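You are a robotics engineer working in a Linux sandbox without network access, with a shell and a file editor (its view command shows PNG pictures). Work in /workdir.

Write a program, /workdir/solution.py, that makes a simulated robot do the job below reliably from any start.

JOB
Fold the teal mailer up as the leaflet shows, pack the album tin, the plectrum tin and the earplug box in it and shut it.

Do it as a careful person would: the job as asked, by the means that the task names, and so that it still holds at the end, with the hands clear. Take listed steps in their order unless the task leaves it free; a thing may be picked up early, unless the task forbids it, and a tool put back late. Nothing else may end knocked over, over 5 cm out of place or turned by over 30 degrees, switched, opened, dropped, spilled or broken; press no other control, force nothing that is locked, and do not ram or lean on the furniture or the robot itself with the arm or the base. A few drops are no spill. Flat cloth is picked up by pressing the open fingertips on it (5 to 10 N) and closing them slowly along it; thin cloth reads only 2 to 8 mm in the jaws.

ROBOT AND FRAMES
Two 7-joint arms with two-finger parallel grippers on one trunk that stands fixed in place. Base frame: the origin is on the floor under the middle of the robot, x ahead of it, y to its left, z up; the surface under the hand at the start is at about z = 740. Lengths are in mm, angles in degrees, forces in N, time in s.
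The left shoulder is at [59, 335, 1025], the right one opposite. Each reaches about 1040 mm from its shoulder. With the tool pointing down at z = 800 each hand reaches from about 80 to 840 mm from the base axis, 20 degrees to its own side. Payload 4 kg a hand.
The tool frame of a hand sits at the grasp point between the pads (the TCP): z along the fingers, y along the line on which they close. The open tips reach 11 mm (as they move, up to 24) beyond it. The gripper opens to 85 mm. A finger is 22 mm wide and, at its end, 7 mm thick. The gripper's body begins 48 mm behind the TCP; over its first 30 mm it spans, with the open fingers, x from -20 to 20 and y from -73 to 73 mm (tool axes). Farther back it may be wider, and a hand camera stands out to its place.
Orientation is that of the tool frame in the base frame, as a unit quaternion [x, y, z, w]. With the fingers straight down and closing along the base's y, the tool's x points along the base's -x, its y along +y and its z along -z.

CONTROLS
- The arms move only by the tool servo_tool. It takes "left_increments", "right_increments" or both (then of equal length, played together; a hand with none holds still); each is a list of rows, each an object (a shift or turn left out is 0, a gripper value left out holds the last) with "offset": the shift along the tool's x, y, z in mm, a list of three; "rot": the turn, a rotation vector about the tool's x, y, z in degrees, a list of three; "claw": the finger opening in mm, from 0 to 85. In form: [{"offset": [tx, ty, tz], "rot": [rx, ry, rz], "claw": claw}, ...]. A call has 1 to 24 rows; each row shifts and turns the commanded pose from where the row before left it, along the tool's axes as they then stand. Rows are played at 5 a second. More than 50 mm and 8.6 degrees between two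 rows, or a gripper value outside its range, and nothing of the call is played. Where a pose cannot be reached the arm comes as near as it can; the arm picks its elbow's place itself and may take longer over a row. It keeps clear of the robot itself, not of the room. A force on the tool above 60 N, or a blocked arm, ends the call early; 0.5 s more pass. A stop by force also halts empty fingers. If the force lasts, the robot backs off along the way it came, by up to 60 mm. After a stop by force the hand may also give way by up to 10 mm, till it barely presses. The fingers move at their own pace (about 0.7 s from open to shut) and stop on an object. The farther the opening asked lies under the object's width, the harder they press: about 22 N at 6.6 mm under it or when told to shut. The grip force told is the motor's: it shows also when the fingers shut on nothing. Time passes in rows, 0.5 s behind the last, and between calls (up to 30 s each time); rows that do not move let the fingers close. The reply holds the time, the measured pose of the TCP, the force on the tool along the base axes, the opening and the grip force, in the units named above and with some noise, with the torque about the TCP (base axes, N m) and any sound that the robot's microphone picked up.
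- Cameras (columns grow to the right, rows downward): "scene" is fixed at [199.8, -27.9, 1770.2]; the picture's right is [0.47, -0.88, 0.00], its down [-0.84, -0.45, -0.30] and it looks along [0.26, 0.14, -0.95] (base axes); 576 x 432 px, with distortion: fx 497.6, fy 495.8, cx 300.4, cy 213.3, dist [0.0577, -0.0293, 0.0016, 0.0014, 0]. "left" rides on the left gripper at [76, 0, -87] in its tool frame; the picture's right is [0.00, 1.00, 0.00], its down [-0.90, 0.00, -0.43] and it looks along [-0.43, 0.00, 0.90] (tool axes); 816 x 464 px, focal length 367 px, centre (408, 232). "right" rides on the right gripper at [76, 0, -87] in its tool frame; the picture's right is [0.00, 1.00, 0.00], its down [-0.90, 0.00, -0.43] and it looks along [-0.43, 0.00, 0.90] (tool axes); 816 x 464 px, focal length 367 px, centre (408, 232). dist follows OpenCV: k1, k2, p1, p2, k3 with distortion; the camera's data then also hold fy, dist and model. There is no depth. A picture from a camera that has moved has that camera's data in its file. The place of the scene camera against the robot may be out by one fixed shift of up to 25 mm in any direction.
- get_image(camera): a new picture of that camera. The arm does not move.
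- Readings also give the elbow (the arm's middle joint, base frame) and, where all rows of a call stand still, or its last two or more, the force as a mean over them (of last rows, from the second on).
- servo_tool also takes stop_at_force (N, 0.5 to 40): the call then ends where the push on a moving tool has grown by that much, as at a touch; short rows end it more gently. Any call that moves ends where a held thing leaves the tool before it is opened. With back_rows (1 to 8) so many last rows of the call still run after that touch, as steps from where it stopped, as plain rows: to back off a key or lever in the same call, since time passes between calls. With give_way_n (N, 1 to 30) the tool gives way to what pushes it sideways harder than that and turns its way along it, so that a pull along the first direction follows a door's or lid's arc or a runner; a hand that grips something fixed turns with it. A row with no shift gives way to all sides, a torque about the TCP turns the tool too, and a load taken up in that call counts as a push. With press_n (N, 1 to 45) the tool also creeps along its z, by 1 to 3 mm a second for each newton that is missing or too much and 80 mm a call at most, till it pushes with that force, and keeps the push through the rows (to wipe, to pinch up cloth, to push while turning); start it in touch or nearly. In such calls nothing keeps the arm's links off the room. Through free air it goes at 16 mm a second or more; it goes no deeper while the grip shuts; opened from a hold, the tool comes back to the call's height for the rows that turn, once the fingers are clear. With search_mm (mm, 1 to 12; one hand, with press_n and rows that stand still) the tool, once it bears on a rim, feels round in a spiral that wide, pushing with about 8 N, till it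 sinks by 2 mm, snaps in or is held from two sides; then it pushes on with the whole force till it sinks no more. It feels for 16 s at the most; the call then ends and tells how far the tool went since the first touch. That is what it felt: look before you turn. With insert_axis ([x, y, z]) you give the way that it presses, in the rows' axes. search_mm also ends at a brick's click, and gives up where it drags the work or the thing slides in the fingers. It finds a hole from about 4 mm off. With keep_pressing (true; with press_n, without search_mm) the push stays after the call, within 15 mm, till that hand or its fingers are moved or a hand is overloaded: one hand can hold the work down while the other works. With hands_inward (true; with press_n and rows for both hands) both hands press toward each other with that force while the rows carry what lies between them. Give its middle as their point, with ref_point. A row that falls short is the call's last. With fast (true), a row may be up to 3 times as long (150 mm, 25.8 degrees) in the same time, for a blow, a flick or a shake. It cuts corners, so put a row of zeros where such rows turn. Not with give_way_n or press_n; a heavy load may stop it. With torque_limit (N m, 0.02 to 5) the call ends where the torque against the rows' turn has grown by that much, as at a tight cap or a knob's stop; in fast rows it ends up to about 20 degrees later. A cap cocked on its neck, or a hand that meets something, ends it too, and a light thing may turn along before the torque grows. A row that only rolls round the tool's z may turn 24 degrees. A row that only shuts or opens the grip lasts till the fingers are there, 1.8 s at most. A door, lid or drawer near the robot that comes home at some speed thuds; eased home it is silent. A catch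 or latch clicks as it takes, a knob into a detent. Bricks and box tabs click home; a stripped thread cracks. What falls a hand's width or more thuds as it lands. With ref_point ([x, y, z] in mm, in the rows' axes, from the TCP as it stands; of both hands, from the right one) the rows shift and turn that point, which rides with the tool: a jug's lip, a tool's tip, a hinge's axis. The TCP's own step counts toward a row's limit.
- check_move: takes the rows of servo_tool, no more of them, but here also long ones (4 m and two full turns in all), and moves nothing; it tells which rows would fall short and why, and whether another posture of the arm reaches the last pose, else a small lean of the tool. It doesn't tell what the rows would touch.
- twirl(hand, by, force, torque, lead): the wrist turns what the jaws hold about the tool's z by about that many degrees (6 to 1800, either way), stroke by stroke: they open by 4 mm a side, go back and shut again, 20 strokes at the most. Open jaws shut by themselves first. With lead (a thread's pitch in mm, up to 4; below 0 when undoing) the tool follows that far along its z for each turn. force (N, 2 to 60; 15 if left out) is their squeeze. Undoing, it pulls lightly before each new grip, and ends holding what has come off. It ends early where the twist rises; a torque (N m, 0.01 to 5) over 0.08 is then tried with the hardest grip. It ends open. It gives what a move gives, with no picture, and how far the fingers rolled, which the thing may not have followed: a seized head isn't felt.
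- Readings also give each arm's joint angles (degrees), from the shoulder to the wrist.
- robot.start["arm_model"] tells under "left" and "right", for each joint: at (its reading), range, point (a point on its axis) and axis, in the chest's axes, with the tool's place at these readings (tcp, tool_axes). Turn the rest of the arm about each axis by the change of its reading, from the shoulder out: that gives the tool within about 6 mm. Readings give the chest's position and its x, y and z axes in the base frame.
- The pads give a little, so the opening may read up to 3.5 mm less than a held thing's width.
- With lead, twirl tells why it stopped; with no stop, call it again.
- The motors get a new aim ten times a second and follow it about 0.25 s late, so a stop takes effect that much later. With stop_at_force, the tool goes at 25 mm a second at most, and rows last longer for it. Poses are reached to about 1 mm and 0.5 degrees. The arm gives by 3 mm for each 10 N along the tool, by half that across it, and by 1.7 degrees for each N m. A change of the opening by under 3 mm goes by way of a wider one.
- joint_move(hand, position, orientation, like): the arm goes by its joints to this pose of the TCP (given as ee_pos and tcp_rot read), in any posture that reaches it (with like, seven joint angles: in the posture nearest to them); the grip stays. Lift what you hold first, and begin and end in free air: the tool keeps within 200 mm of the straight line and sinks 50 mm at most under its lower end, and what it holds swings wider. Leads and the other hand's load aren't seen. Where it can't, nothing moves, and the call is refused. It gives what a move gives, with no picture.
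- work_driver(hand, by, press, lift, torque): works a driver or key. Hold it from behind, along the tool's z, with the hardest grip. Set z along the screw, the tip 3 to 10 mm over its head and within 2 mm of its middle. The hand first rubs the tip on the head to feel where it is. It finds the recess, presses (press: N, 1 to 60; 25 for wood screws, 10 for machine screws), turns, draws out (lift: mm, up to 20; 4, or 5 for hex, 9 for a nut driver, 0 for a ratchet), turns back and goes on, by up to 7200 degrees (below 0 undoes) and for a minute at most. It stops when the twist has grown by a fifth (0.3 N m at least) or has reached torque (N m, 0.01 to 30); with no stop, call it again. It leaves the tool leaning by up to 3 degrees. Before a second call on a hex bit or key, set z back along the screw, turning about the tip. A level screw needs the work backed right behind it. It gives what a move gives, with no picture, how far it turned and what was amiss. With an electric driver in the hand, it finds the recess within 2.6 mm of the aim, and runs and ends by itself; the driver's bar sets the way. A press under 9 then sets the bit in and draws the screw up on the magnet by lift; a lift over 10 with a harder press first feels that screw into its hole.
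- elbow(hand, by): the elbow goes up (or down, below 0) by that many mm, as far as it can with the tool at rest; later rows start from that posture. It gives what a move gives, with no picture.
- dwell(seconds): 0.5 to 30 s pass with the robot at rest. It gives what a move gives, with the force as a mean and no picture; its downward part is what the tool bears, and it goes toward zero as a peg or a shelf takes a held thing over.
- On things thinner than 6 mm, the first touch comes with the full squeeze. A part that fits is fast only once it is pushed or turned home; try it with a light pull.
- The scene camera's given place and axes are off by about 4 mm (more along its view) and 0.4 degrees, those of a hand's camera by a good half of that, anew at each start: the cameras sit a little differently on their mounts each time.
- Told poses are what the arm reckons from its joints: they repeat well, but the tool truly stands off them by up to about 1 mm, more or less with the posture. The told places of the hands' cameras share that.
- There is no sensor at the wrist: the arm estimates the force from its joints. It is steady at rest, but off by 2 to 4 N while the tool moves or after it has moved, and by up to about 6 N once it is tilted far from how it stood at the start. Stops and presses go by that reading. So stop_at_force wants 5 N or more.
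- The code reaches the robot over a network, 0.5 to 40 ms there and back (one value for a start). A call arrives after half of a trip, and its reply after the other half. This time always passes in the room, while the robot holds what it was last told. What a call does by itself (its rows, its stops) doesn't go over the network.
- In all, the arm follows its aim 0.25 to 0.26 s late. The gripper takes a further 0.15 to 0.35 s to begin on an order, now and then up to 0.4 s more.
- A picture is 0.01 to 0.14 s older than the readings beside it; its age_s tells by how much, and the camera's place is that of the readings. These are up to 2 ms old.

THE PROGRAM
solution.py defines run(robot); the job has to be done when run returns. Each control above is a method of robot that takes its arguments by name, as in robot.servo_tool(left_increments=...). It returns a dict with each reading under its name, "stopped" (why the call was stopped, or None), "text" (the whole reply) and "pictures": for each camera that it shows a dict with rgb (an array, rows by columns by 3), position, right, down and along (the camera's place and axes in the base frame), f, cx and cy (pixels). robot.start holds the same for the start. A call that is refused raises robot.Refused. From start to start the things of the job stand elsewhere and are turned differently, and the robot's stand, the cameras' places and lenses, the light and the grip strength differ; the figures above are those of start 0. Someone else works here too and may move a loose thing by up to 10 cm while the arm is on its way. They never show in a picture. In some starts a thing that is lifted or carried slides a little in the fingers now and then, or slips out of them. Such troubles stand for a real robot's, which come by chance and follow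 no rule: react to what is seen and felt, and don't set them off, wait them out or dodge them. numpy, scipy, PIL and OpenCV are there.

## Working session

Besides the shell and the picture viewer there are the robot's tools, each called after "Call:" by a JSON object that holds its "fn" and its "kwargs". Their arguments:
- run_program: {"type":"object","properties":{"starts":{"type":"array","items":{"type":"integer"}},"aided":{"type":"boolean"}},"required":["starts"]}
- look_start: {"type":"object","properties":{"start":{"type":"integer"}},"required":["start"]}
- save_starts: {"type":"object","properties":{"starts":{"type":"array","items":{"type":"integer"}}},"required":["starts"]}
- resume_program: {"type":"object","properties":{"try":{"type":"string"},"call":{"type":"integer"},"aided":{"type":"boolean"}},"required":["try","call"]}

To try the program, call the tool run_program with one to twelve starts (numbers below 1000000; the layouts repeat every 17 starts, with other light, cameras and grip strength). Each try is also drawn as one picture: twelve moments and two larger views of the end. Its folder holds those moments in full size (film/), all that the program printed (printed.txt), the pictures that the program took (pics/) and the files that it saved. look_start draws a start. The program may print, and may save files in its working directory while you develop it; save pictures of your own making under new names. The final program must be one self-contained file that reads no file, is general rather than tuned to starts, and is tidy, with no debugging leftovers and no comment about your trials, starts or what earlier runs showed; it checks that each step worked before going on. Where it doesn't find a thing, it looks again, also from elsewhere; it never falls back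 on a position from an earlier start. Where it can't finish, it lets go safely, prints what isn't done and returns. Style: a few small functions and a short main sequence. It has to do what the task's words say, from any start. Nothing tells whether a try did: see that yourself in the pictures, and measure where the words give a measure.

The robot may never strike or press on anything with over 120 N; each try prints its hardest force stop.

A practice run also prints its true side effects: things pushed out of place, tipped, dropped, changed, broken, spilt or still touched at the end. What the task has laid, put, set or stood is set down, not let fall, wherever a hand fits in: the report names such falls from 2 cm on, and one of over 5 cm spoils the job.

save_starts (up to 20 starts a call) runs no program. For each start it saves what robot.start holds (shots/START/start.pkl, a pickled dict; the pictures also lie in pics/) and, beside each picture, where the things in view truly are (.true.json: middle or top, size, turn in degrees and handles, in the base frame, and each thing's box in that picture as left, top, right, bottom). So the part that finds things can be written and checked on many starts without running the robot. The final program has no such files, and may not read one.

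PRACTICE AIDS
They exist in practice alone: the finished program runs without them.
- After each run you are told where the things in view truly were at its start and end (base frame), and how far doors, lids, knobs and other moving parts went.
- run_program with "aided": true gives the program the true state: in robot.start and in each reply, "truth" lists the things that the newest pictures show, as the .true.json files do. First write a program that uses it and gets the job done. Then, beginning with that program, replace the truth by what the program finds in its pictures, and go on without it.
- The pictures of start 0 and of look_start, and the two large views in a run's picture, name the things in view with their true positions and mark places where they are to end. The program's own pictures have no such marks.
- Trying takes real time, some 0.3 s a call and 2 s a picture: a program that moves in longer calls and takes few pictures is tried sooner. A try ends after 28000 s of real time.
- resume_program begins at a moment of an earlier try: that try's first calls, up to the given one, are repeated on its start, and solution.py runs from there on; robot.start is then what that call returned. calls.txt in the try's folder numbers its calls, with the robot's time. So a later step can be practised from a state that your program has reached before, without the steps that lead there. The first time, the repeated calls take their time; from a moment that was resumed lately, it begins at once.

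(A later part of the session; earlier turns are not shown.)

```bash
cd /workdir && cat src/a_core.py src/b_see.py
```

```text
"""Fold the teal mailer, pack the three things in it and shut it.

Most poses are given in the mailer's frame: the origin lies on the table under the middle of its
floor, X runs to the right side wall, Y to the back wall and lid, Z up. Moves are written for the
right hand and mirrored for the left one. Lengths are in mm, angles in degrees.
"""
import contextlib
import itertools
import re

import cv2
import numpy as np
from scipy.spatial import ConvexHull
from scipy.spatial.distance import cdist
from scipy.spatial.transform import Rotation

X, Y, Z = np.eye(3)
TABLE = 740.0
CARD = 2.6


class Failed(Exception):
    """A step did not work."""


def check(good, trouble):
    if not good:
        raise Failed(trouble)


# ---------------------------------------------------------------- geometry

def shift(*v):
    T = np.eye(4)
    T[:3, 3] = np.hstack(v)
    return T


def turn(axis, deg, about=(0, 0, 0)):
    T = np.eye(4)
    T[:3, :3] = cv2.Rodrigues(np.radians(deg) * np.asarray(axis, float))[0]
    T[:3, 3] = about - T[:3, :3] @ about
    return T


def apply(T, points):
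    return np.asarray(points, float) @ T[:3, :3].T + T[:3, 3]


def heading(T):
    return np.degrees(np.arctan2(T[1, 0], T[0, 0]))


def wrap(deg, period=360):
    return (deg + period / 2) % period - period / 2


def unit(vectors):
    return vectors / (np.linalg.norm(vectors, axis=-1, keepdims=True) + 1e-9)


def distance(A, B):
    return np.linalg.norm(A[:3, 3] - B[:3, 3])


def on_table(x, y, yaw, height=0):
    return shift(x, y, TABLE + height) @ turn(Z, yaw)


# ---------------------------------------------------------------- the blank

def make_panels():
    """name: (parent, point on the crease, crease axis, outline), all as the blank lies flat."""
    def whole(half):
        return half + [(-x, y) for x, y in half[::-1]]

    ear = [(80, 57), (124, 57), (129, 62), (129, 106.5), (104.5, 120), (80, 122)]
    panels = {
        "floor": (None, (0, 0), X, whole([(83.3, -54), (83.3, 54)])),
        "front": ("floor", (0, -54), -X, whole([(80, -124), (80, -54)])),
        "back": ("floor", (0, 54), X, whole([(80, 54), (80, 125)])),
        "lid": ("back", (0, 125), X, whole([(72.1, 125), (72.1, 229.5)])),
        "flap": ("lid", (0, 229.5), X, whole([(67, 229.5), (67, 274), (64.5, 284), (57.5, 291), (48, 293.5)])),
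    }
    sides = {
        "front ear": ("front", 80, [(x, -y) for x, y in ear[::-1]]),
        "back ear": ("back", 80, ear),
        "wing": ("lid", 72.1, [(72.1, 127.3), (84, 129.5), (100, 138), (117, 152), (133, 171), (133, 200.5), (72.1, 222)]),
        "wall": ("floor", 83.3, [(83.3, -54.5), (154.3, -54.5), (154.3, 54.5), (83.3, 54.5)]),
        "top": ("wall", 154.3, [(154.3, -51), (161.2, -51), (161.2, 51), (154.3, 51)]),
        "inner": ("top", 161.2, [(161.2, -51), (229, -47.7), (229, 47.7), (161.2, 51)]),
    }
    for side, sign in (("right", 1), ("left", -1)):
        for name, (parent, crease, outline) in sides.items():
            parent = f"{side} {parent}" if parent in sides else parent
            outline = [(sign * x, y) for x, y in outline[::sign]]
            panels[f"{side} {name}"] = (parent, (sign * crease, 0), -sign * Y, outline)
    return panels


PANELS = make_panels()


def panel_poses(frame, folds):
    poses = {None: frame}
    for name, (parent, point, axis, _) in PANELS.items():
        poses[name] = poses[parent] @ turn(axis, folds.get(name, 0), (*point, CARD / 2))
    return poses


# ---------------------------------------------------------------- hands

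def tip_reach(claw):
    """How far the fingertips stand beyond the TCP at this opening."""
    return np.sqrt(57.5 ** 2 - (claw / 2 - 5.5) ** 2) - 33.3


def attitude(camera, out=0, back=0):
    """Fingers down with the camera toward a heading, then the wrist leant outward and backward."""
    return turn(X, -back) @ turn(Y, out) @ turn(Z, camera) @ turn(X, 180)


def tips(point, att, claw=0, x=0, y=0):
    """The waypoint that brings the spot (x, y) of the fingertips' plane to a point."""
    return shift(point) @ att @ shift(-x, -y, -tip_reach(claw)), claw


class Hand:
    """One arm, with the pose that it was last told."""

    def __init__(self, rig, name):
        self.rig, self.name = rig, name
        self.sign = 1 if name == "right" else -1
        self.shoulder = np.array([59, -335 * self.sign])
        self.aim, self.claw = self.pose(), 85

    def read(self, what):
        return np.array(self.rig.reply[f"{self.name}_{what}"])

    def pose(self):
        T = shift(self.read("ee_pos"))
        T[:3, :3] = Rotation.from_quat(self.read("tcp_rot")).as_matrix()
        return T

    def mirrored(self, T):
        return np.diag([self.sign, 1, 1, 1]) @ T @ np.diag([1, self.sign, 1, 1])

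    def place(self, frame, way):
        """Right-hand waypoints in a frame, as this hand's waypoints in the base frame."""
        return [(frame @ self.mirrored(T), claw) for T, claw in way]

    def steps(self, way, step):
        """Waypoints cut into steps that fit one row each."""
        poses, (start, opening) = [], (self.aim, self.claw)
        for goal, claw in way:
            travel = goal[:3, 3] - start[:3, 3]
            swing = Rotation.from_matrix(start[:3, :3].T @ goal[:3, :3]).as_rotvec(degrees=True)
            count = int(max(np.linalg.norm(travel) / step, np.linalg.norm(swing) / 8.5)) + 1
            for part in np.arange(1, count + 1) / count:
                poses.append((shift(travel * part) @ start @ turn(swing, part), opening + (claw - opening) * part))
            start, opening = goal, claw
        return poses

    def row(self, goal, claw):
        change = np.linalg.inv(self.aim) @ goal
        self.aim = goal
        if abs(claw - self.claw) > 3:  # the gripper makes a smaller change by way of a wider opening
            self.claw = claw if claw > 3 else 0
        swing = Rotation.from_matrix(change[:3, :3]).as_rotvec(degrees=True)
        return {"offset": change[:3, 3].tolist(), "rot": swing.tolist(), "claw": float(np.clip(claw, 0, 85))}

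    def go(self, frame, way, step=45, **guard):
        return self.rig.play({self: self.place(frame, way)}, step, **guard)

    def draw_back(self, claw=50, far=130):
        """Stop pressing, open and come away along the fingers."""
        rest = self.pose()
        self.rig.play({self: [(rest, self.claw)] + [(rest, claw)] * 4 + [(rest @ shift(0, 0, -far), claw)]})


class Rig:
    """The robot and its latest readings."""

    def __init__(self, robot):
        self.robot, self.reply, self.clicks = robot, robot.start, 0
        self.left, self.right = self.hands = Hand(self, "left"), Hand(self, "right")
        self.left.other, self.right.other = self.right, self.left

    def call(self, control, **arguments):
        try:
            self.reply = {**self.reply, **getattr(self.robot, control)(**arguments)}
        except self.robot.Refused as refusal:
            self.resync()
            raise Failed(str(refusal)) from refusal
        self.clicks += self.reply["text"].count("click")
        return self.reply

    def wait(self, seconds):
        self.call("dwell", seconds=seconds)

    def resync(self):
        for hand in self.hands:
            hand.aim = hand.pose()

    def play(self, ways, step=45, **guard):
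        """Move one hand or both through waypoints in the base frame. With stop_at_force, tell whether they touched."""
        steps = {hand: hand.steps(way, step) for hand, way in ways.items()}
        count = max(map(len, steps.values()))
        for first in range(0, count, 24):
            rows = {f"{hand.name}_increments": [hand.row(*poses[min(i, len(poses) - 1)])
                                                for i in range(first, min(first + 24, count))]
                    for hand, poses in steps.items()}
            reply = self.call("servo_tool", **rows, **guard)
            if "left the tool" in (reply["stopped"] or ""):  # also told where the fingers only let go of card
                done = first + int(re.search(r"\d+|$", reply["stopped"])[0] or 1) - 1
                rest = {hand: steps.get(hand, [])[done:] or [(hand.aim, hand.claw)] for hand in self.hands}
                self.resync()
                return self.play(rest, step, **guard)
            if reply["stopped"] or "out of reach" in reply["text"]:
                self.resync()
                if guard and reply["stopped"]:
                    return True
                raise Failed(reply["stopped"] or "a pose was out of reach")
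        return False

    def view(self, hand):
        return View(hand.name, self.call("get_image", camera=hand.name)["pictures"][hand.name])

    def views(self, poses):
        """Take the open hands up and over to these poses, and a picture with each."""
        def way(hand, goal):
            return [(shift(0, 0, max(0, TABLE + 130 - hand.aim[2, 3])) @ hand.aim, hand.claw), (goal, 85), (goal, 85)]

        ways = {hand: way(hand, goal) for hand, goal in poses.items()
                if hand.claw < 80 or abs((hand.aim - goal) * (200, 200, 200, 1)).max() > 20}
        if ways:
            self.play(ways)
        return [self.view(hand) for hand in poses]

    def park(self, *hands):
        self.play({hand: [(shift(440, -330 * hand.sign, 1050) @ attitude(180), 85)] for hand in hands})

    def get_ready(self):
        """Bring both arms into the posture that all moves begin from."""
        for hand in self.hands:
            goal = shift(460, -260 * hand.sign, 1050) @ attitude(180)
            self.call("joint_move", hand=hand.name, position=goal[:3, 3].tolist(), like=[-10, 25, -38, 82, 15, 78, 150],
                      orientation=Rotation.from_matrix(goal[:3, :3]).as_quat().tolist())
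            hand.aim = goal

    def let_go(self):
        for hand in self.hands:
            if hand.pose()[2, 3] < TABLE + 260:
                with contextlib.suppress(Failed):
                    hand.draw_back(min(85, hand.read("gripper_width") + 30), 90)
                    self.play({hand: [(shift(0, -60 * hand.sign, TABLE + 300 - hand.aim[2, 3]) @ hand.aim, hand.claw)]})


# ---------------------------------------------------------------- seeing the mailer

# A state is a dict of the mailer's place, the angle of each fold and the error of each camera's mount.
PLACE = ("x", "y", "yaw")
FOLDS = tuple(PANELS)[1:]
TEAL, SHADOW = (-0.9, -0.2, -0.2), (-0.2, -0.2, -0.2)
MOUNTS = {(hand, i): slack for hand in ("left", "right") for i, slack in enumerate((2, 2, 2, 0.25, 0.25, 0.25))}


def frame_of(state):
    return on_table(*(state[key] for key in PLACE))


def place_of(frame):
    return dict(zip(PLACE, (*frame[:2, 3], heading(frame))))


class View:
    """A picture from a hand's camera."""

    def __init__(self, name, picture):
        self.name, self.told = name, shift(picture["position"])
        self.told[:3, :3] = np.transpose([picture[axis] for axis in ("right", "down", "along")])
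        self.focal, self.centre = picture["f"], (picture["cx"] - 0.5, picture["cy"] - 0.5)
        rgb = cv2.GaussianBlur(np.asarray(picture["rgb"], np.float32), (0, 0), 0.6)
        rows, columns = np.indices(rgb.shape[:2])
        aside = abs(columns - picture["cx"])
        self.clear = np.float32((aside < 108) | (rows < 272 + 0.55 * np.maximum(aside - 175, 0)))  # of the open fingers
        self.green = rgb[..., 1] - rgb[..., 0]
        self.teal = self.green / (rgb[..., 1] + rgb[..., 0] + 12)
        self.gain = (np.where(self.teal > 0.18, 1, -1.0 * (rgb[..., 1] > 45)) * self.clear)[1::3, 1::3]
        self.tone = np.log((rgb + 15) / (np.median(rgb[1::3, 1::3][self.gain < 0], axis=0) + 15))
        self.without_teal = np.where(self.teal[..., None] > 0.12, np.float32(SHADOW), self.tone)

    def from_base(self, state):
        error = [state[self.name, i] for i in range(6)]
        return np.linalg.inv(self.told @ shift(error[:3]) @ turn(error[3:], 1))

    def panels(self, state):
        return panel_poses(self.from_base(state) @ frame_of(state), state)

    def pixels(self, points):
        return np.float32(points[..., :2] / np.maximum(points[..., 2:], 20) * self.focal + self.centre)

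    def sample(self, layer, points):
        return cv2.remap(layer, self.pixels(points), None, cv2.INTER_LINEAR)


def make_slab(name):
    """A panel's bounding planes, which of them are teal (the cut edges are not) and short strokes along its edges."""
    corners = np.array([(x, y, 0) for x, y in PANELS[name][3]])
    planes, teal, strokes = [(0, 0, 1, -CARD), (0, 0, -1, 0)], [True, True], []
    for start, end in zip(corners, np.roll(corners, -1, axis=0)):
        along, count = unit(end - start), int(np.linalg.norm(end - start) / 5)
        out = np.cross(along, Z)
        beyond = ((start + end) / 2 + out / 2)[:2]
        planes.append((*out, -out @ start))
        teal.append(any(cv2.pointPolygonTest(np.float32(panel[3]), beyond, False) > 0 for panel in PANELS.values()))
        strokes += [(p + z * Z, p + z * Z + along) for p in np.linspace(start, end, count + 2)[1:-1] for z in (0, CARD)]
    return corners + CARD / 2 * Z, np.array(planes), np.array(teal), np.array(strokes)


CORNERS, PLANES, PRINTED, STROKES = (dict(zip(PANELS, part)) for part in zip(*map(make_slab, PANELS)))
OWNER = np.repeat(np.arange(len(PANELS)), [len(STROKES[name]) for name in PANELS])


def strokes_at(poses):
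    return np.concatenate([apply(poses[name], STROKES[name]) for name in PANELS]).swapaxes(0, 1)


def cast(poses, rays):
    """The panel that each ray from the camera meets first, and whether it is teal there."""
    depth, panel, teal = np.full(len(rays), np.inf), np.full(len(rays), -1), np.zeros(len(rays), bool)
    for index, name in enumerate(PANELS):
        planes = PLANES[name] @ np.linalg.inv(poses[name])
        speed = planes[:, :3] @ rays.T + 1e-9
        reach = -planes[:, 3:] / speed
        enter, leave = np.where(speed < 0, reach, -np.inf), np.where(speed > 0, reach, np.inf)
        hit = enter.max(0) < np.minimum(leave.min(0), depth)
        depth[hit], panel[hit], teal[hit] = enter[:, hit].max(0), index, PRINTED[name][enter[:, hit].argmax(0)]
    return panel, teal


def match_edges(view, state, span):
    """Which strokes should show as a border of the teal, the way across each, and how far off the border is seen."""
    poses = view.panels(state)
    points, ends = strokes_at(poses)
    across = unit(np.cross(ends, points))
    (panel_a, teal_a), (panel_b, teal_b) = cast(poses, points - across), cast(poses, points + across)
    across *= np.where(teal_a, 1, -1)[:, None]
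    offsets = np.arange(-span - 2, span + 2.1, 0.5)
    lines = points[:, None] + offsets[:, None] * across[:, None]
    green, teal, clear = (view.sample(layer, lines) for layer in (view.green, view.teal, view.clear))
    shown = (teal_a != teal_b) & ((panel_a == OWNER) | (panel_b == OWNER)) & (clear.min(1) > 0.9)
    drop = green[:, 1:-5] - green[:, 5:-1]
    border = (drop[:, 1:-1] >= np.maximum(drop[:, :-2], drop[:, 2:]).clip(4)) & (teal[:, 1:-7] - teal[:, 7:-1] > 0.08)
    misses = np.where(border, offsets[4:-4], 1e3)
    return shown, across[shown], np.take_along_axis(misses, abs(misses).argmin(1)[:, None], 1)[shown, 0]


def fit_edges(views, state, slack):
    """The state that best lays the blank's edges on the pictures, and the share of them that is then met."""
    def leverage(view, shown, across):
        now, *nudged = (strokes_at(view.panels(s))[0, shown] for s in (state, *({**state, k: state[k] + 0.01} for k in slack)))
        return np.einsum("kni,ni->nk", nudged - now, across) / 0.01

    stiffness, moved = np.diag(4 / np.array(list(slack.values())) ** 2), np.zeros(len(slack))
    for span in (14, 11, 8, 6, 4, 3):
        matches = [match_edges(view, state, span) for view in views]
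        levers = np.vstack([leverage(view, *match[:2]) for view, match in zip(views, matches)])
        misses, step = np.concatenate([match[2] for match in matches]), np.zeros(len(slack))
        for _ in range(8):
            weighted = levers.T / (1 + ((misses - levers @ step) / (span / 2.5)) ** 2) ** 2
            step = np.linalg.solve(weighted @ levers + stiffness, weighted @ misses - stiffness @ moved)
        state, moved = {**state, **{key: state[key] + by for key, by in zip(slack, step)}}, moved + step
    return state, np.sum(abs(misses) < 2) / (len(misses) + 20)


def merit(views, state):
    """How well the blank's outline covers what is teal in the pictures, and its edges meet the borders of that."""
    total = 0
    for view in views:
        poses, covered = view.panels(state), np.zeros(view.gain.shape, np.uint8)
        for name in PANELS:
            cv2.fillConvexPoly(covered, np.int32((view.pixels(apply(poses[name], CORNERS[name])) - 1) * 16 / 3), 1, shift=4)
        total += view.gain[covered > 0].sum() / 3 + np.interp(abs(match_edges(view, state, 5)[2]), (1, 5), (1, -0.7)).sum()
    return total


def climb(views, state, keys, steps):
    """A rough fit that gets over large errors in some of the state's values."""
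    best = merit(views, state)
    for step, key, way in itertools.product(steps, keys, (1, -1)):
        trial = {**state, key: state[key] + way * step}
        if (key in PLACE or -45 < trial[key] < 115) and (score := merit(views, trial)) > best + 3 + step / 2:
            best, state = score, trial
    return state


# ---------------------------------------------------------------- seeing the table

def top_view(views, state, frame, half, step, layer="tone"):
    """The colours, against the table's own, in a frame's XY plane: columns run along X, rows along Y."""
    ticks = np.arange(-half, half + step / 2, step)
    grid = np.dstack([*np.meshgrid(ticks, ticks), np.zeros((len(ticks),) * 2)])
    tone, weight = 0, 1e-3
    for view in views:
        points = apply(view.from_base(state) @ frame, grid)
        share = cv2.blur(cv2.erode(view.sample(view.clear, points), np.ones((7, 7))), (5, 5))[..., None]
        tone, weight = tone + view.sample(getattr(view, layer), points) * share, weight + share
    return tone / weight


def paint(shapes, half_size, step):
    """A pattern of coloured polygons, laid out like a top view."""
    size = 2 * np.int32(np.divide(half_size, step)) + 1
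    canvas = np.zeros((*size[::-1] * 8, 3), np.float32)
    for outline, tone in shapes:
        cv2.fillPoly(canvas, [np.int32((np.divide(outline, step) + size / 2) * 8)], tuple(map(float, tone)))
    return cv2.GaussianBlur(cv2.resize(canvas, size, interpolation=cv2.INTER_AREA), (0, 0), 0.7)


def best_match(plan, pattern, step, yaws):
    """How well a pattern fits a top view at best, and its pose in that view's frame."""
    found, middle = [], (len(plan) - 1) / 2
    for yaw in yaws:
        turned = cv2.warpAffine(plan, cv2.getRotationMatrix2D((middle, middle), float(yaw), 1), plan.shape[:2])
        size = pattern.shape[1::-1]
        likeness = cv2.matchTemplate(turned, pattern, cv2.TM_CCOEFF_NORMED)
        contrast = cv2.matchTemplate(turned, pattern, cv2.TM_CCOEFF) / (pattern.var(axis=(0, 1)).sum() * np.prod(size))
        _, score, _, corner = cv2.minMaxLoc(likeness * np.clip(contrast / 0.4, 0, 1))
        found.append((score, turn(Z, yaw) @ shift((np.add(corner, np.subtract(size, 1) / 2) - middle) * step, 0)))
    return max(found, key=lambda match: match[0])


# name: length, width, colour of the top and of its print
ITEMS = {"album tin": (82, 50, (0, -0.85, -0.95), (0.3, 0.15, 0.1)),
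         "plectrum tin": (60, 36, (0.2, 0, -0.9), (-0.35, -0.45, -0.9)),
         "earplug box": (66, 42, (0.22, 0.22, 0.2), (-0.3, -0.3, -0.3))}
ITEM_HEIGHT = 16


def item_pattern(name, step, margin):
    def oblong(x, y, middle=0):
        return np.array([(x, y), (-x, y), (-x, -y), (x, -y)]) + (0, middle)

    length, width, ground, ink = ITEMS[name]
    shadow, text = (oblong(length, width), SHADOW), np.mean([ground, ink], axis=0)
    logo = np.array([(-0.48, 0.165), (0, 0.35), (0.48, 0.165), (0, -0.02)])
    label = [(logo * width, ink), (oblong(0.59, 0.07, -0.15) * width, text), (oblong(0.37, 0.03, -0.345) * width, text)]
    return paint([shadow, (oblong(length / 2, width / 2), ground), *label], (length / 2 + margin, width / 2 + margin), step)


def match_item(views, state, name, near, half, step, yaws, margin=7):
    """How well a thing's top is seen in a frame's plane, and its pose."""
    plan = top_view(views, state, near, half, step, "without_teal")
    score, pose = best_match(plan, item_pattern(name, step, margin), step, yaws)
    return score, near @ pose


def spot_item(views, state, name, near, half):
    """Where a thing's top is, within so much of a pose, or None."""
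    _, rough = match_item(views, state, name, near, half, 2.5, range(0, 360, 12))
    score, pose = max((match_item([view], state, name, rough, 70, 1, range(-12, 13, 2)) for view in views), key=lambda m: m[0])
    return pose if score > 0.6 else None


def patches(views, state, near, half):
    """The pose and size of a box round each plain grey patch, and how full it is: below 0 for an island in a patch."""
    for view, limit in itertools.product(views, (0.1, 0.06, 0.03, 0.02)):
        plan = cv2.GaussianBlur(top_view([view], state, near, half, 1), (0, 0), 0.8)
        plain = (np.linalg.norm(np.gradient(plan, axis=(0, 1)), axis=(0, 3)) < limit) & (np.ptp(plan, axis=2) < 0.25)
        plain = cv2.morphologyEx(np.uint8(plain), cv2.MORPH_OPEN, cv2.getStructuringElement(cv2.MORPH_ELLIPSE, (15, 15)))
        for outline in cv2.findContours(plain, cv2.RETR_LIST, cv2.CHAIN_APPROX_SIMPLE)[0]:
            middle, (a, b), yaw = cv2.minAreaRect(outline)
            pose = near @ shift(np.subtract(middle, half), 0) @ turn(Z, yaw + 90 * (b > a))
            red, green, _ = cv2.getRectSubPix(plan, (1, 1), middle)[0, 0]
            if green < red + 0.25:
                yield pose, max(a, b) + 6, min(a, b) + 6, -cv2.contourArea(outline, oriented=True) / (a * b + 1)
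```

```bash
cd /workdir && cat src/c_know.py src/e_pack.py src/g_main.py
```

```text
# ---------------------------------------------------------------- what is where

class Mailer:
    """The mailer as it was last seen."""

    def __init__(self, rig):
        self.rig, self.state = rig, dict.fromkeys([*PLACE, *FOLDS, *MOUNTS], 0.0)

    def __getitem__(self, key):
        return self.state[key]

    @property
    def frame(self):
        return frame_of(self.state)

    @property
    def lid(self):
        """How far the lid leans forward from upright."""
        return self["back"] + self["lid"] - 90

    def locked(self, side):
        return self[f"{side} wall"] > 83

    def views(self, hands, state, low=False):
        station = on_table(max(state["x"] - (0 if low else 125), 340), state["y"], -90)
        pose = shift(262, 0, 150) @ attitude(180, 78) if low else shift(272, 0, 288) @ attitude(180, 57)
        return self.rig.views({hand: station @ hand.mirrored(pose) for hand in hands})

    def find(self, views):
        """Find the flat blank, and by it the errors of the cameras' mounts."""
        around = on_table(500, 0, 0, CARD)
        pattern = paint([(np.subtract(panel[3], (0, 85)), TEAL) for panel in PANELS.values()], (240, 220), 8)
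        _, pose = best_match(top_view(views, self.state, around, 680, 8), pattern, 8, range(0, 360, 4))
        pose = around @ pose @ shift(0, -85, 0)
        state, met = fit_edges(views, {**self.state, **place_of(pose)}, dict.fromkeys(PLACE, 30))
        if met > 0.2:
            self.state, met = fit_edges(views + self.views(self.rig.hands, state), state, {**dict.fromkeys(PLACE, 30), **MOUNTS})
        return met > 0.5

    def look(self, hand=None, *outcomes):
        """Look with one hand or both. Each outcome gives likely angles: of the fold just worked, then of others that it moved."""
        guesses = [{**self.state, **outcome} for outcome in (*outcomes, {})]
        views = self.views([hand] if hand else self.rig.hands, guesses[0])
        if hand:
            views += self.views([hand], guesses[0], low=True)
        worked = list(outcomes[0] if outcomes else ())
        free = [fold for fold in FOLDS if " " not in fold or "wing" in fold or not self.locked(fold.split()[0])]
        slack = {**dict.fromkeys(PLACE, 20), **dict.fromkeys(free, 4), **dict.fromkeys(worked, 10)}
        restless, fits = dict.fromkeys([*worked[:1], "front", "lid", "flap"]), []
        for guess in guesses:
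            state, met = fit_edges(views, guess, slack)
            fits.append((state, met))
            if met < 0.5:
                state = climb(views, guess, [*PLACE, "back", "lid"], (40, 20, 20, 10, 10, 5))
            fits.append(fit_edges(views, climb(views, state, restless, (64, 32, 22, 16, 11, 7)), slack))
        state, met = max(fits, key=lambda fit: merit(views, fit[0]) + 500 * fit[1])
        check(met > 0.35, "the mailer cannot be made out")
        self.state = state


def search(rig):
    """More and more pictures of the table, taken from one place after another."""
    views = []
    for x, y, lean in ((430, 240, 20), (560, 240, -8), (520, 460, 8), (420, 160, 0)):
        lookout = shift(y, 0, 330) @ attitude(270, 0, lean)
        views += rig.views({hand: on_table(x, 0, -90) @ hand.mirrored(lookout) for hand in rig.hands})
        if len(views) > 2:
            yield views


def last_border(strip, places):
    """The last of the places, one for each row of a strip of a top view, at which the colour changes all across."""
    change = np.linalg.norm(np.median(strip[4:] - strip[:-4], axis=1), axis=1)
    borders = places[2:-2][change > max(0.2, 0.4 * change.max())]
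    return borders[-1] - 6 if len(borders) else places[0]


class Table:
    """The table's front and right edges, the things still to pack, and what else stands on it."""

    def __init__(self, box):
        self.box, self.items, self.packed, self.shown = box, {}, {}, {}
        self.front = self.right = self.clutter = None

    def survey(self):
        for views in search(self.box.rig):
            if self.front is None and self.box.find(views):
                self.measure(views)
            if self.front is not None and self.find_items(views):
                return
        raise Failed("not everything was found on the table")

    def measure(self, views):
        plan = top_view(views, self.box.state, on_table(500, 0, 0), 800, 4)
        ys = np.arange(-800, 801, 4)
        xs = ys + 500
        near, aside = (xs > 175) & (xs < 460), (ys > -640) & (ys < -160)
        self.front = last_border(plan[(ys > -280) & (ys < 600)][:, near].swapaxes(0, 1), xs[near])
        self.right = last_border(plan[aside][:, (xs > self.front + 20) & (xs < self.front + 440)], ys[aside])
        rows, columns = np.nonzero(cv2.erode(np.uint8(np.ptp(plan, axis=2) > 0.55), np.ones((3, 3)))[::3, ::3])
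        coloured = np.column_stack([xs[::3][columns], ys[::3][rows]])
        self.clutter = coloured[(off_blank(coloured, self.box.frame) > 15) & (coloured > (self.front + 20, self.right + 20)).all(1)]

    def bears(self, pose):
        return self.front + 20 < pose[0, 3] < self.front + 470 and pose[1, 3] > self.right + 20

    def spot(self, views, name, near, half):
        """Where a thing lies, face up or else with its plain underside up, or None."""
        undersides = (pose for pose, *size, full in patches(views, self.box.state, near, half)
                      if full > 0.87 and np.allclose(size, ITEMS[name][:2], atol=4.5) and self.bears(pose))
        top = spot_item(views, self.box.state, name, near, half)
        return next(undersides, None) if top is None else top

    def others(self, name):
        return np.vstack([self.clutter, *(pose[:2, 3] for other, pose in self.items.items() if other != name), (0, 0)])

    def stray(self, views, name):
        """Something near a missing thing's place that may be that thing standing on its edge, or None."""
        islands = (pose for pose, length, width, full in patches(views, self.box.state, self.items[name], 200)
                   if full < -0.5 and 40 < length < 140 and width > 22 and self.bears(pose))
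        return next((pose for pose in islands if cdist([pose[:2, 3]], self.others(name)).min() > 80), None)

    def find_items(self, views):
        for name in (name for name in ITEMS if name not in self.packed):
            pose = self.spot(views, name, on_table(540, 50, 0, ITEM_HEIGHT), 700)
            if pose is None:
                return False
            self.items[name] = pose
            self.clutter = self.clutter[np.linalg.norm(self.clutter - pose[:2, 3], axis=1) > 75]
        return True

    def places(self):
        """Where the blank is to lie so that the far end of its lid is in reach, and where it is then folded."""
        y = self.right + 400
        far = self.clutter[abs(self.clutter[:, 1] - y) < 160, 0].min(initial=1000)
        x = max(min(self.front + 125, 392, far - 385), self.front + 35, 315)
        y = max(min(y, np.sqrt(max(712 ** 2 - (x + 256) ** 2, 0)) - 335), self.right + 245, -120)
        return on_table(x, y, -90), on_table(max(480, self.front + 165), np.clip(self.right + 400, 0, 100), -90)


# ---------------------------------------------------------------- making room

HULL = ConvexHull(np.vstack([panel[3] for panel in PANELS.values()]))
NOOKS = np.array([(129, 54.5, 0), (129, -54.5, 0), (-129, -54.5, 0), (-129, 54.5, 0)])  # between ears and side walls


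def off_blank(points, frame):
    """About how far points of the table lie outside the flat blank."""
    return ((points - frame[:2, 3]) @ frame[:2, :2] @ HULL.equations[:, :2].T + HULL.equations[:, 2]).max(-1)


def route(start, goal, table):
    """Frames that take the flat blank from start to goal, with the fingertips on the table and in reach."""
    frames, sweep = [start], wrap(heading(goal) - heading(start))
    for part in np.linspace(0, 1, 25)[1:-1]:
        x, y = start[:2, 3] + part * (goal[:2, 3] - start[:2, 3])
        spin = turn(Z, heading(start) + part * sweep)
        nook, low = apply(spin, NOOKS)[:, 0].max(), (HULL.points @ spin[:2, :2].T).min(0)
        best = max(table.front + 32 + nook, 180 - low[0], goal[0, 3]), max(y, table.right + 10 - low[1])
        ease = min(1, abs(sweep) * min(part, 1 - part) / 25)
        frames.append(on_table(x + ease * (best[0] - x), y + ease * (best[1] - y), heading(spin)))
    return frames + [goal]


def make_room(table, frames):
    """Move aside the things that lie on the blank's way, near the places of work or almost out of reach."""
    def room(points, hand):
        zones = [(frame, 62) for frame in frames] + [(frame, 85) for frame in table.places()]
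        reach = np.linalg.norm(points - hand.shoulder, axis=-1)
        return np.min([off_blank(points, frame) - margin for frame, margin in zones] + [660 - reach], axis=0)

    spots, moved = np.mgrid[max(table.front + 60, 310):720:10, table.right + 45:700:10].reshape(2, -1).T, False
    for name, pose in list(table.items.items()):
        hand = hand_for(table.box, pose)
        if room(pose[:2, 3], hand) < 0:
            lack = np.maximum(18 - room(spots, hand), 0) + np.maximum(120 - cdist(spots, table.others(name)).min(1), 0)
            spot = spots[np.argmin(40 * lack + np.linalg.norm(spots - pose[:2, 3], axis=1))]
            move_item(table, name, on_table(*spot, 180, ITEM_HEIGHT))
            moved = True
    if moved:
        table.box.look()


def slide(rig, frames):
    """Take the flat blank through frames with a hand's fingertips in each of two opposite nooks."""
    middle = frames[len(frames) // 2]
    nook = NOOKS[apply(middle, NOOKS)[:, 1].argmin()]

    def way(hand, frame, z, gap):
        att = attitude(90 * round(wrap(hand.sign * 120 - heading(middle)) / 90))
        clear = np.sign(nook) * (abs(apply(att, (11, 7, 0))) + gap)
        return frame @ tips(hand.sign * (nook + clear) + z * Z, att)[0], 0

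    descent = (100, 7), (14, 7), (3, 7), (-0.5, 7), (-0.5, 1.5)
    rig.play({hand: [way(hand, frames[0], *point) for point in descent] for hand in rig.hands})
    rig.play({hand: [way(hand, frame, *descent[-1]) for frame in frames[1:]] for hand in rig.hands}, step=14)
    rig.play({hand: [way(hand, frames[-1], *point) for point in descent[::-1]] for hand in rig.hands})


def lay_out(box, table):
    goal, _ = table.places()
    for _ in range(5):
        make_room(table, route(box.frame, goal, table))
        sweep = abs(wrap(box["yaw"] + 90))
        if sweep < 4 and distance(box.frame, goal) < 9:
            return
        frames = route(box.frame, goal, table)[:13 if sweep > 95 else None]
        slide(box.rig, frames)
        box.look(None, place_of(frames[-1]))
    raise Failed("the blank does not follow the fingers")


# ---------------------------------------------------------------- moving and packing the things

def hand_for(box, pose):
    return box.rig.left if pose[1, 3] > box["y"] / 2 else box.rig.right


def over_item(hand, top, width, height, lean):
    """The hand so far above its grasp of a thing. It leans to its camera, or to its shoulder if it has to stretch."""
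    if not 25 < hand.sign * heading(top) % 360 <= 205:
        top = top @ turn(Z, 180)
    homeward = (hand.shoulder - top[:2, 3]) @ top[:2, :2]
    stretch = np.linalg.norm(homeward) - np.sqrt(718 ** 2 - (height + 40) ** 2)
    out, back = unit(homeward) * stretch / 5.3 if stretch > 0 else (lean, 0)
    return top @ tips((0, 0, height + 3 + abs(back) / 2.6 + abs(out) / 15 - ITEM_HEIGHT), attitude(0, out, back), width)[0]


def holds(hand, name):
    return abs(hand.read("gripper_width") - ITEMS[name][1]) < 3


def stand_clear(table, name, gap):
    """If a thing lies within so much of the folded mailer, nudge it off with that and draw back. Tells whether it did."""
    box, home = table.box, table.places()[1]
    x, y, _ = apply(np.linalg.inv(box.frame), table.items[name][:3, 3])
    if not (box.locked("left") and abs(x) < 85 + gap and -125 < y < 230):
        return False
    hand = box.rig.left if x > 0 else box.rig.right
    box.look()
    hold_side(hand, box.frame)
    for frame in (box.frame, home @ shift(-60 * hand.sign, 0, 0), home @ shift(60 * hand.sign, 0, 0)):
        hand.go(frame, [on_side(48, 0)], step=8)
    hand.draw_back()
    box.look(None, place_of(frame))
    table.items[name] = frame @ shift(-235 * hand.sign, y, ITEM_HEIGHT) @ turn(Z, -90)
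    return True


def tip_over(hand, pose):
    """Brush across a thing that stands on its edge, above the height of one that lies flat."""
    frame = pose @ turn(Z, 90 if abs(heading(pose)) > 90 else -90)
    hand.go(frame, [tips((x, 0, z), attitude(270)) for x, z in ((-45, 100), (-45, 12), (50, 12), (50, 100))], step=15)


def close_in(table, name):
    """Look at a thing from close by, and see to it that it lies flat and free. Gives the hand that is above it."""
    rig = table.box.rig
    for aside in (0, 0, 30, -30, 60, -60):
        near = table.items[name]
        hand = hand_for(table.box, near)
        if distance(hand.other.aim, near) < 300:
            rig.park(hand.other)
        views = rig.views({hand: over_item(hand, near @ shift(0, aside, 0), 50, 170, 0)})
        top = table.spot(views, name, near, 220)
        seen = table.stray(views, name) if top is None else top
        table.items[name] = near if seen is None else seen
        if stand_clear(table, name, 125 if top is None else 100):
            continue
        if top is not None:
            return hand
        if seen is None:
            table.survey()
        elif distance(seen, near) < 25:
            tip_over(hand, seen)
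    raise Failed(f"the {name} cannot be made out")


def pick(table, name, lean):
    """Lift a thing. Gives the hand, and the pose of the thing's top in its frame."""
    rig, width = table.box.rig, ITEMS[name][1]
    for _ in range(4):
        hand = close_in(table, name)
        top, wide = table.items[name], width + 26
        above, near, grasp = (over_item(hand, top, width, height, lean) for height in (70, 22, 0))
        rig.play({hand: [(above, wide), (near, wide)]})
        rig.play({hand: [(grasp, wide - 6)]}, stop_at_force=10)
        if distance(hand.pose(), grasp) < 7:
            rig.play({hand: [(grasp, claw) for claw in (width + 8, width, width - 6.5, width - 6.5, width - 6.5)]})
        if holds(hand, name):
            rig.play({hand: [(shift(0, 0, 8) @ grasp, hand.claw), (above, hand.claw)]}, step=25)
        if holds(hand, name):
            pitch = np.degrees(np.arctan2(-grasp[2, 0], -grasp[2, 2]))
            return hand, np.linalg.inv(tips((0, 0, apply(grasp, tip_reach(width) * Z)[2] - top[2, 3]), attitude(0, pitch), width)[0])
        hand.draw_back(85, 40)
    raise Failed(f"the {name} cannot be picked up")


def put(hand, name, grasp, start):
    """Lower a held thing from so high, and let go if it gets down."""
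    rig, wide = hand.rig, ITEMS[name][1] + 8
    rig.play({hand: [(shift(0, 0, start) @ grasp, hand.claw)]}, step=30)
    rig.play({hand: [(shift(0, 0, -1) @ grasp, hand.claw)]}, stop_at_force=9)
    if not holds(hand, name) or distance(hand.pose(), grasp) > 38:
        return False
    rig.play({hand: [(shift(0, 0, z) @ hand.aim, wide) for z in (0, 0, 0, 0, 5, start + 20)]}, step=25)
    return True


def move_item(table, name, top):
    table.box.rig.park(*table.box.rig.hands)
    hand, grip = pick(table, name, 0)
    check(put(hand, name, top @ np.linalg.inv(grip), 50), f"the {name} was not set down")
    table.items[name] = top


def seen_grip(hand, state, name, grip):
    """How a held thing now sits in the fingers, in which it may have slid or turned."""
    view, pose = hand.rig.view(hand), hand.pose()
    fits = []
    for pitch in range(-24, 25, 4):
        turned = turn(Y, pitch, (0, 0, 15)) @ grip
        score, top = match_item([view], state, name, pose @ turned, 75, 0.75, (0, 180), margin=-3)
        fits.append((score - abs(pitch) / 400, turned @ shift((np.linalg.inv(pose @ turned) @ top)[0, 3], 0, 0)))
    score, seen = max(fits, key=lambda fit: fit[0])
    return seen if score > 0.48 and distance(seen, grip) > 4.5 else grip


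def seen_inside(table, hand, name):
    """Whether more of a thing's colour, or of the grey of its underside, shows in the mailer than at the first look for it."""
    def misfit(*tones):
        return np.min([np.ptp(plan - tone, axis=2) for tone in tones], axis=0)

    box, colour = table.box, ITEMS[name][2]
    views = box.rig.views({hand: box.frame @ shift(0, -20, 170) @ attitude(270, 8)})
    plan = top_view(views, box.state, box.frame @ shift(0, 0, 30), 70, 2)[14:-14]
    patch = misfit(colour, SHADOW) < misfit(TEAL, *(ITEMS[other][2] for other in table.packed))
    area = cv2.erode(np.uint8(patch & ((plan - colour).mean(2) > -1)), np.ones((5, 5))).sum()
    box.look()
    return area > 1.15 * table.shown.setdefault(name, area) + 60


def lay_inside(table, hand, name, grip):
    """Lay a held thing on the floor of the mailer, or on those packed before it. Tells whether it got there in the fingers."""
    box = table.box
    top = box.frame @ shift(0, 2, CARD + ITEM_HEIGHT * (sum(table.packed.values()) + 1)) @ turn(Z, -90)
    depth = TABLE + 108 - top[2, 3]
    way = [(hand.aim, hand.claw), *hand.place(box.frame, [(shift(200, -15, 125) @ attitude(270), hand.claw)]),
           (shift(0, 0, depth) @ top @ np.linalg.inv(grip), hand.claw)]
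    box.rig.play({hand: way[1:]}, step=30)
    laid = holds(hand, name) and put(hand, name, top @ np.linalg.inv(seen_grip(hand, box.state, name, grip)), depth)
    if holds(hand, name):
        box.rig.play({hand: way[::-1]}, step=30)
        put(hand, name, shift(0, 0, -70) @ hand.aim, 70)
    elif not laid:
        table.items[name] = box.frame @ shift(190 * hand.sign, -20, ITEM_HEIGHT) @ turn(Z, -90)  # where to look for it first
    return laid


def pack(box, table, name):
    laid = False
    if not seen_inside(table, hand_for(box, table.items[name]), name):
        hand, grip = pick(table, name, 8)
        laid = lay_inside(table, hand, name, grip)
        check(seen_inside(table, hand, name) or laid, f"the {name} did not get into the mailer")
    table.packed[name] = laid  # what slipped in may lie beside the pile
    del table.items[name]


# ---------------------------------------------------------------- the job

STEPS = [("fold the back wall up", raise_back),
         ("fold the front wall up", raise_front),
         ("fold the right side", fold_side, "right"),
         ("fold the left side", fold_side, "left"),
         *((f"pack the {name}", pack, name) for name in ITEMS),
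         ("fold the tuck flap and the wings", prepare_lid),
         ("shut the lid", shut_lid)]


def take_stock(box, table):
    """Look everything over, as at the start and after a step that went wrong."""
    box.rig.get_ready()
    if box.locked("left"):
        return box.look()
    table.survey()
    box.look()
    if box["back"] > 18:
        make_room(table, [box.frame])


def run(robot):
    rig = Rig(robot)
    box = Mailer(rig)
    table = Table(box)
    steps, failures = list(STEPS), 0
    while steps and failures < 7:
        what, step, *details = steps[0]
        try:
            if failures or table.front is None:
                take_stock(box, table)
            step(box, table, *details)
            steps, failures = steps[1:], 0
        except Failed as trouble:
            print(f"Could not {what}: {trouble}.")
            rig.let_go()
            failures += 1
    print("Not done: " + ", ".join(step[0] for step in steps) + "." if steps else "The mailer is folded, packed and shut.")
```

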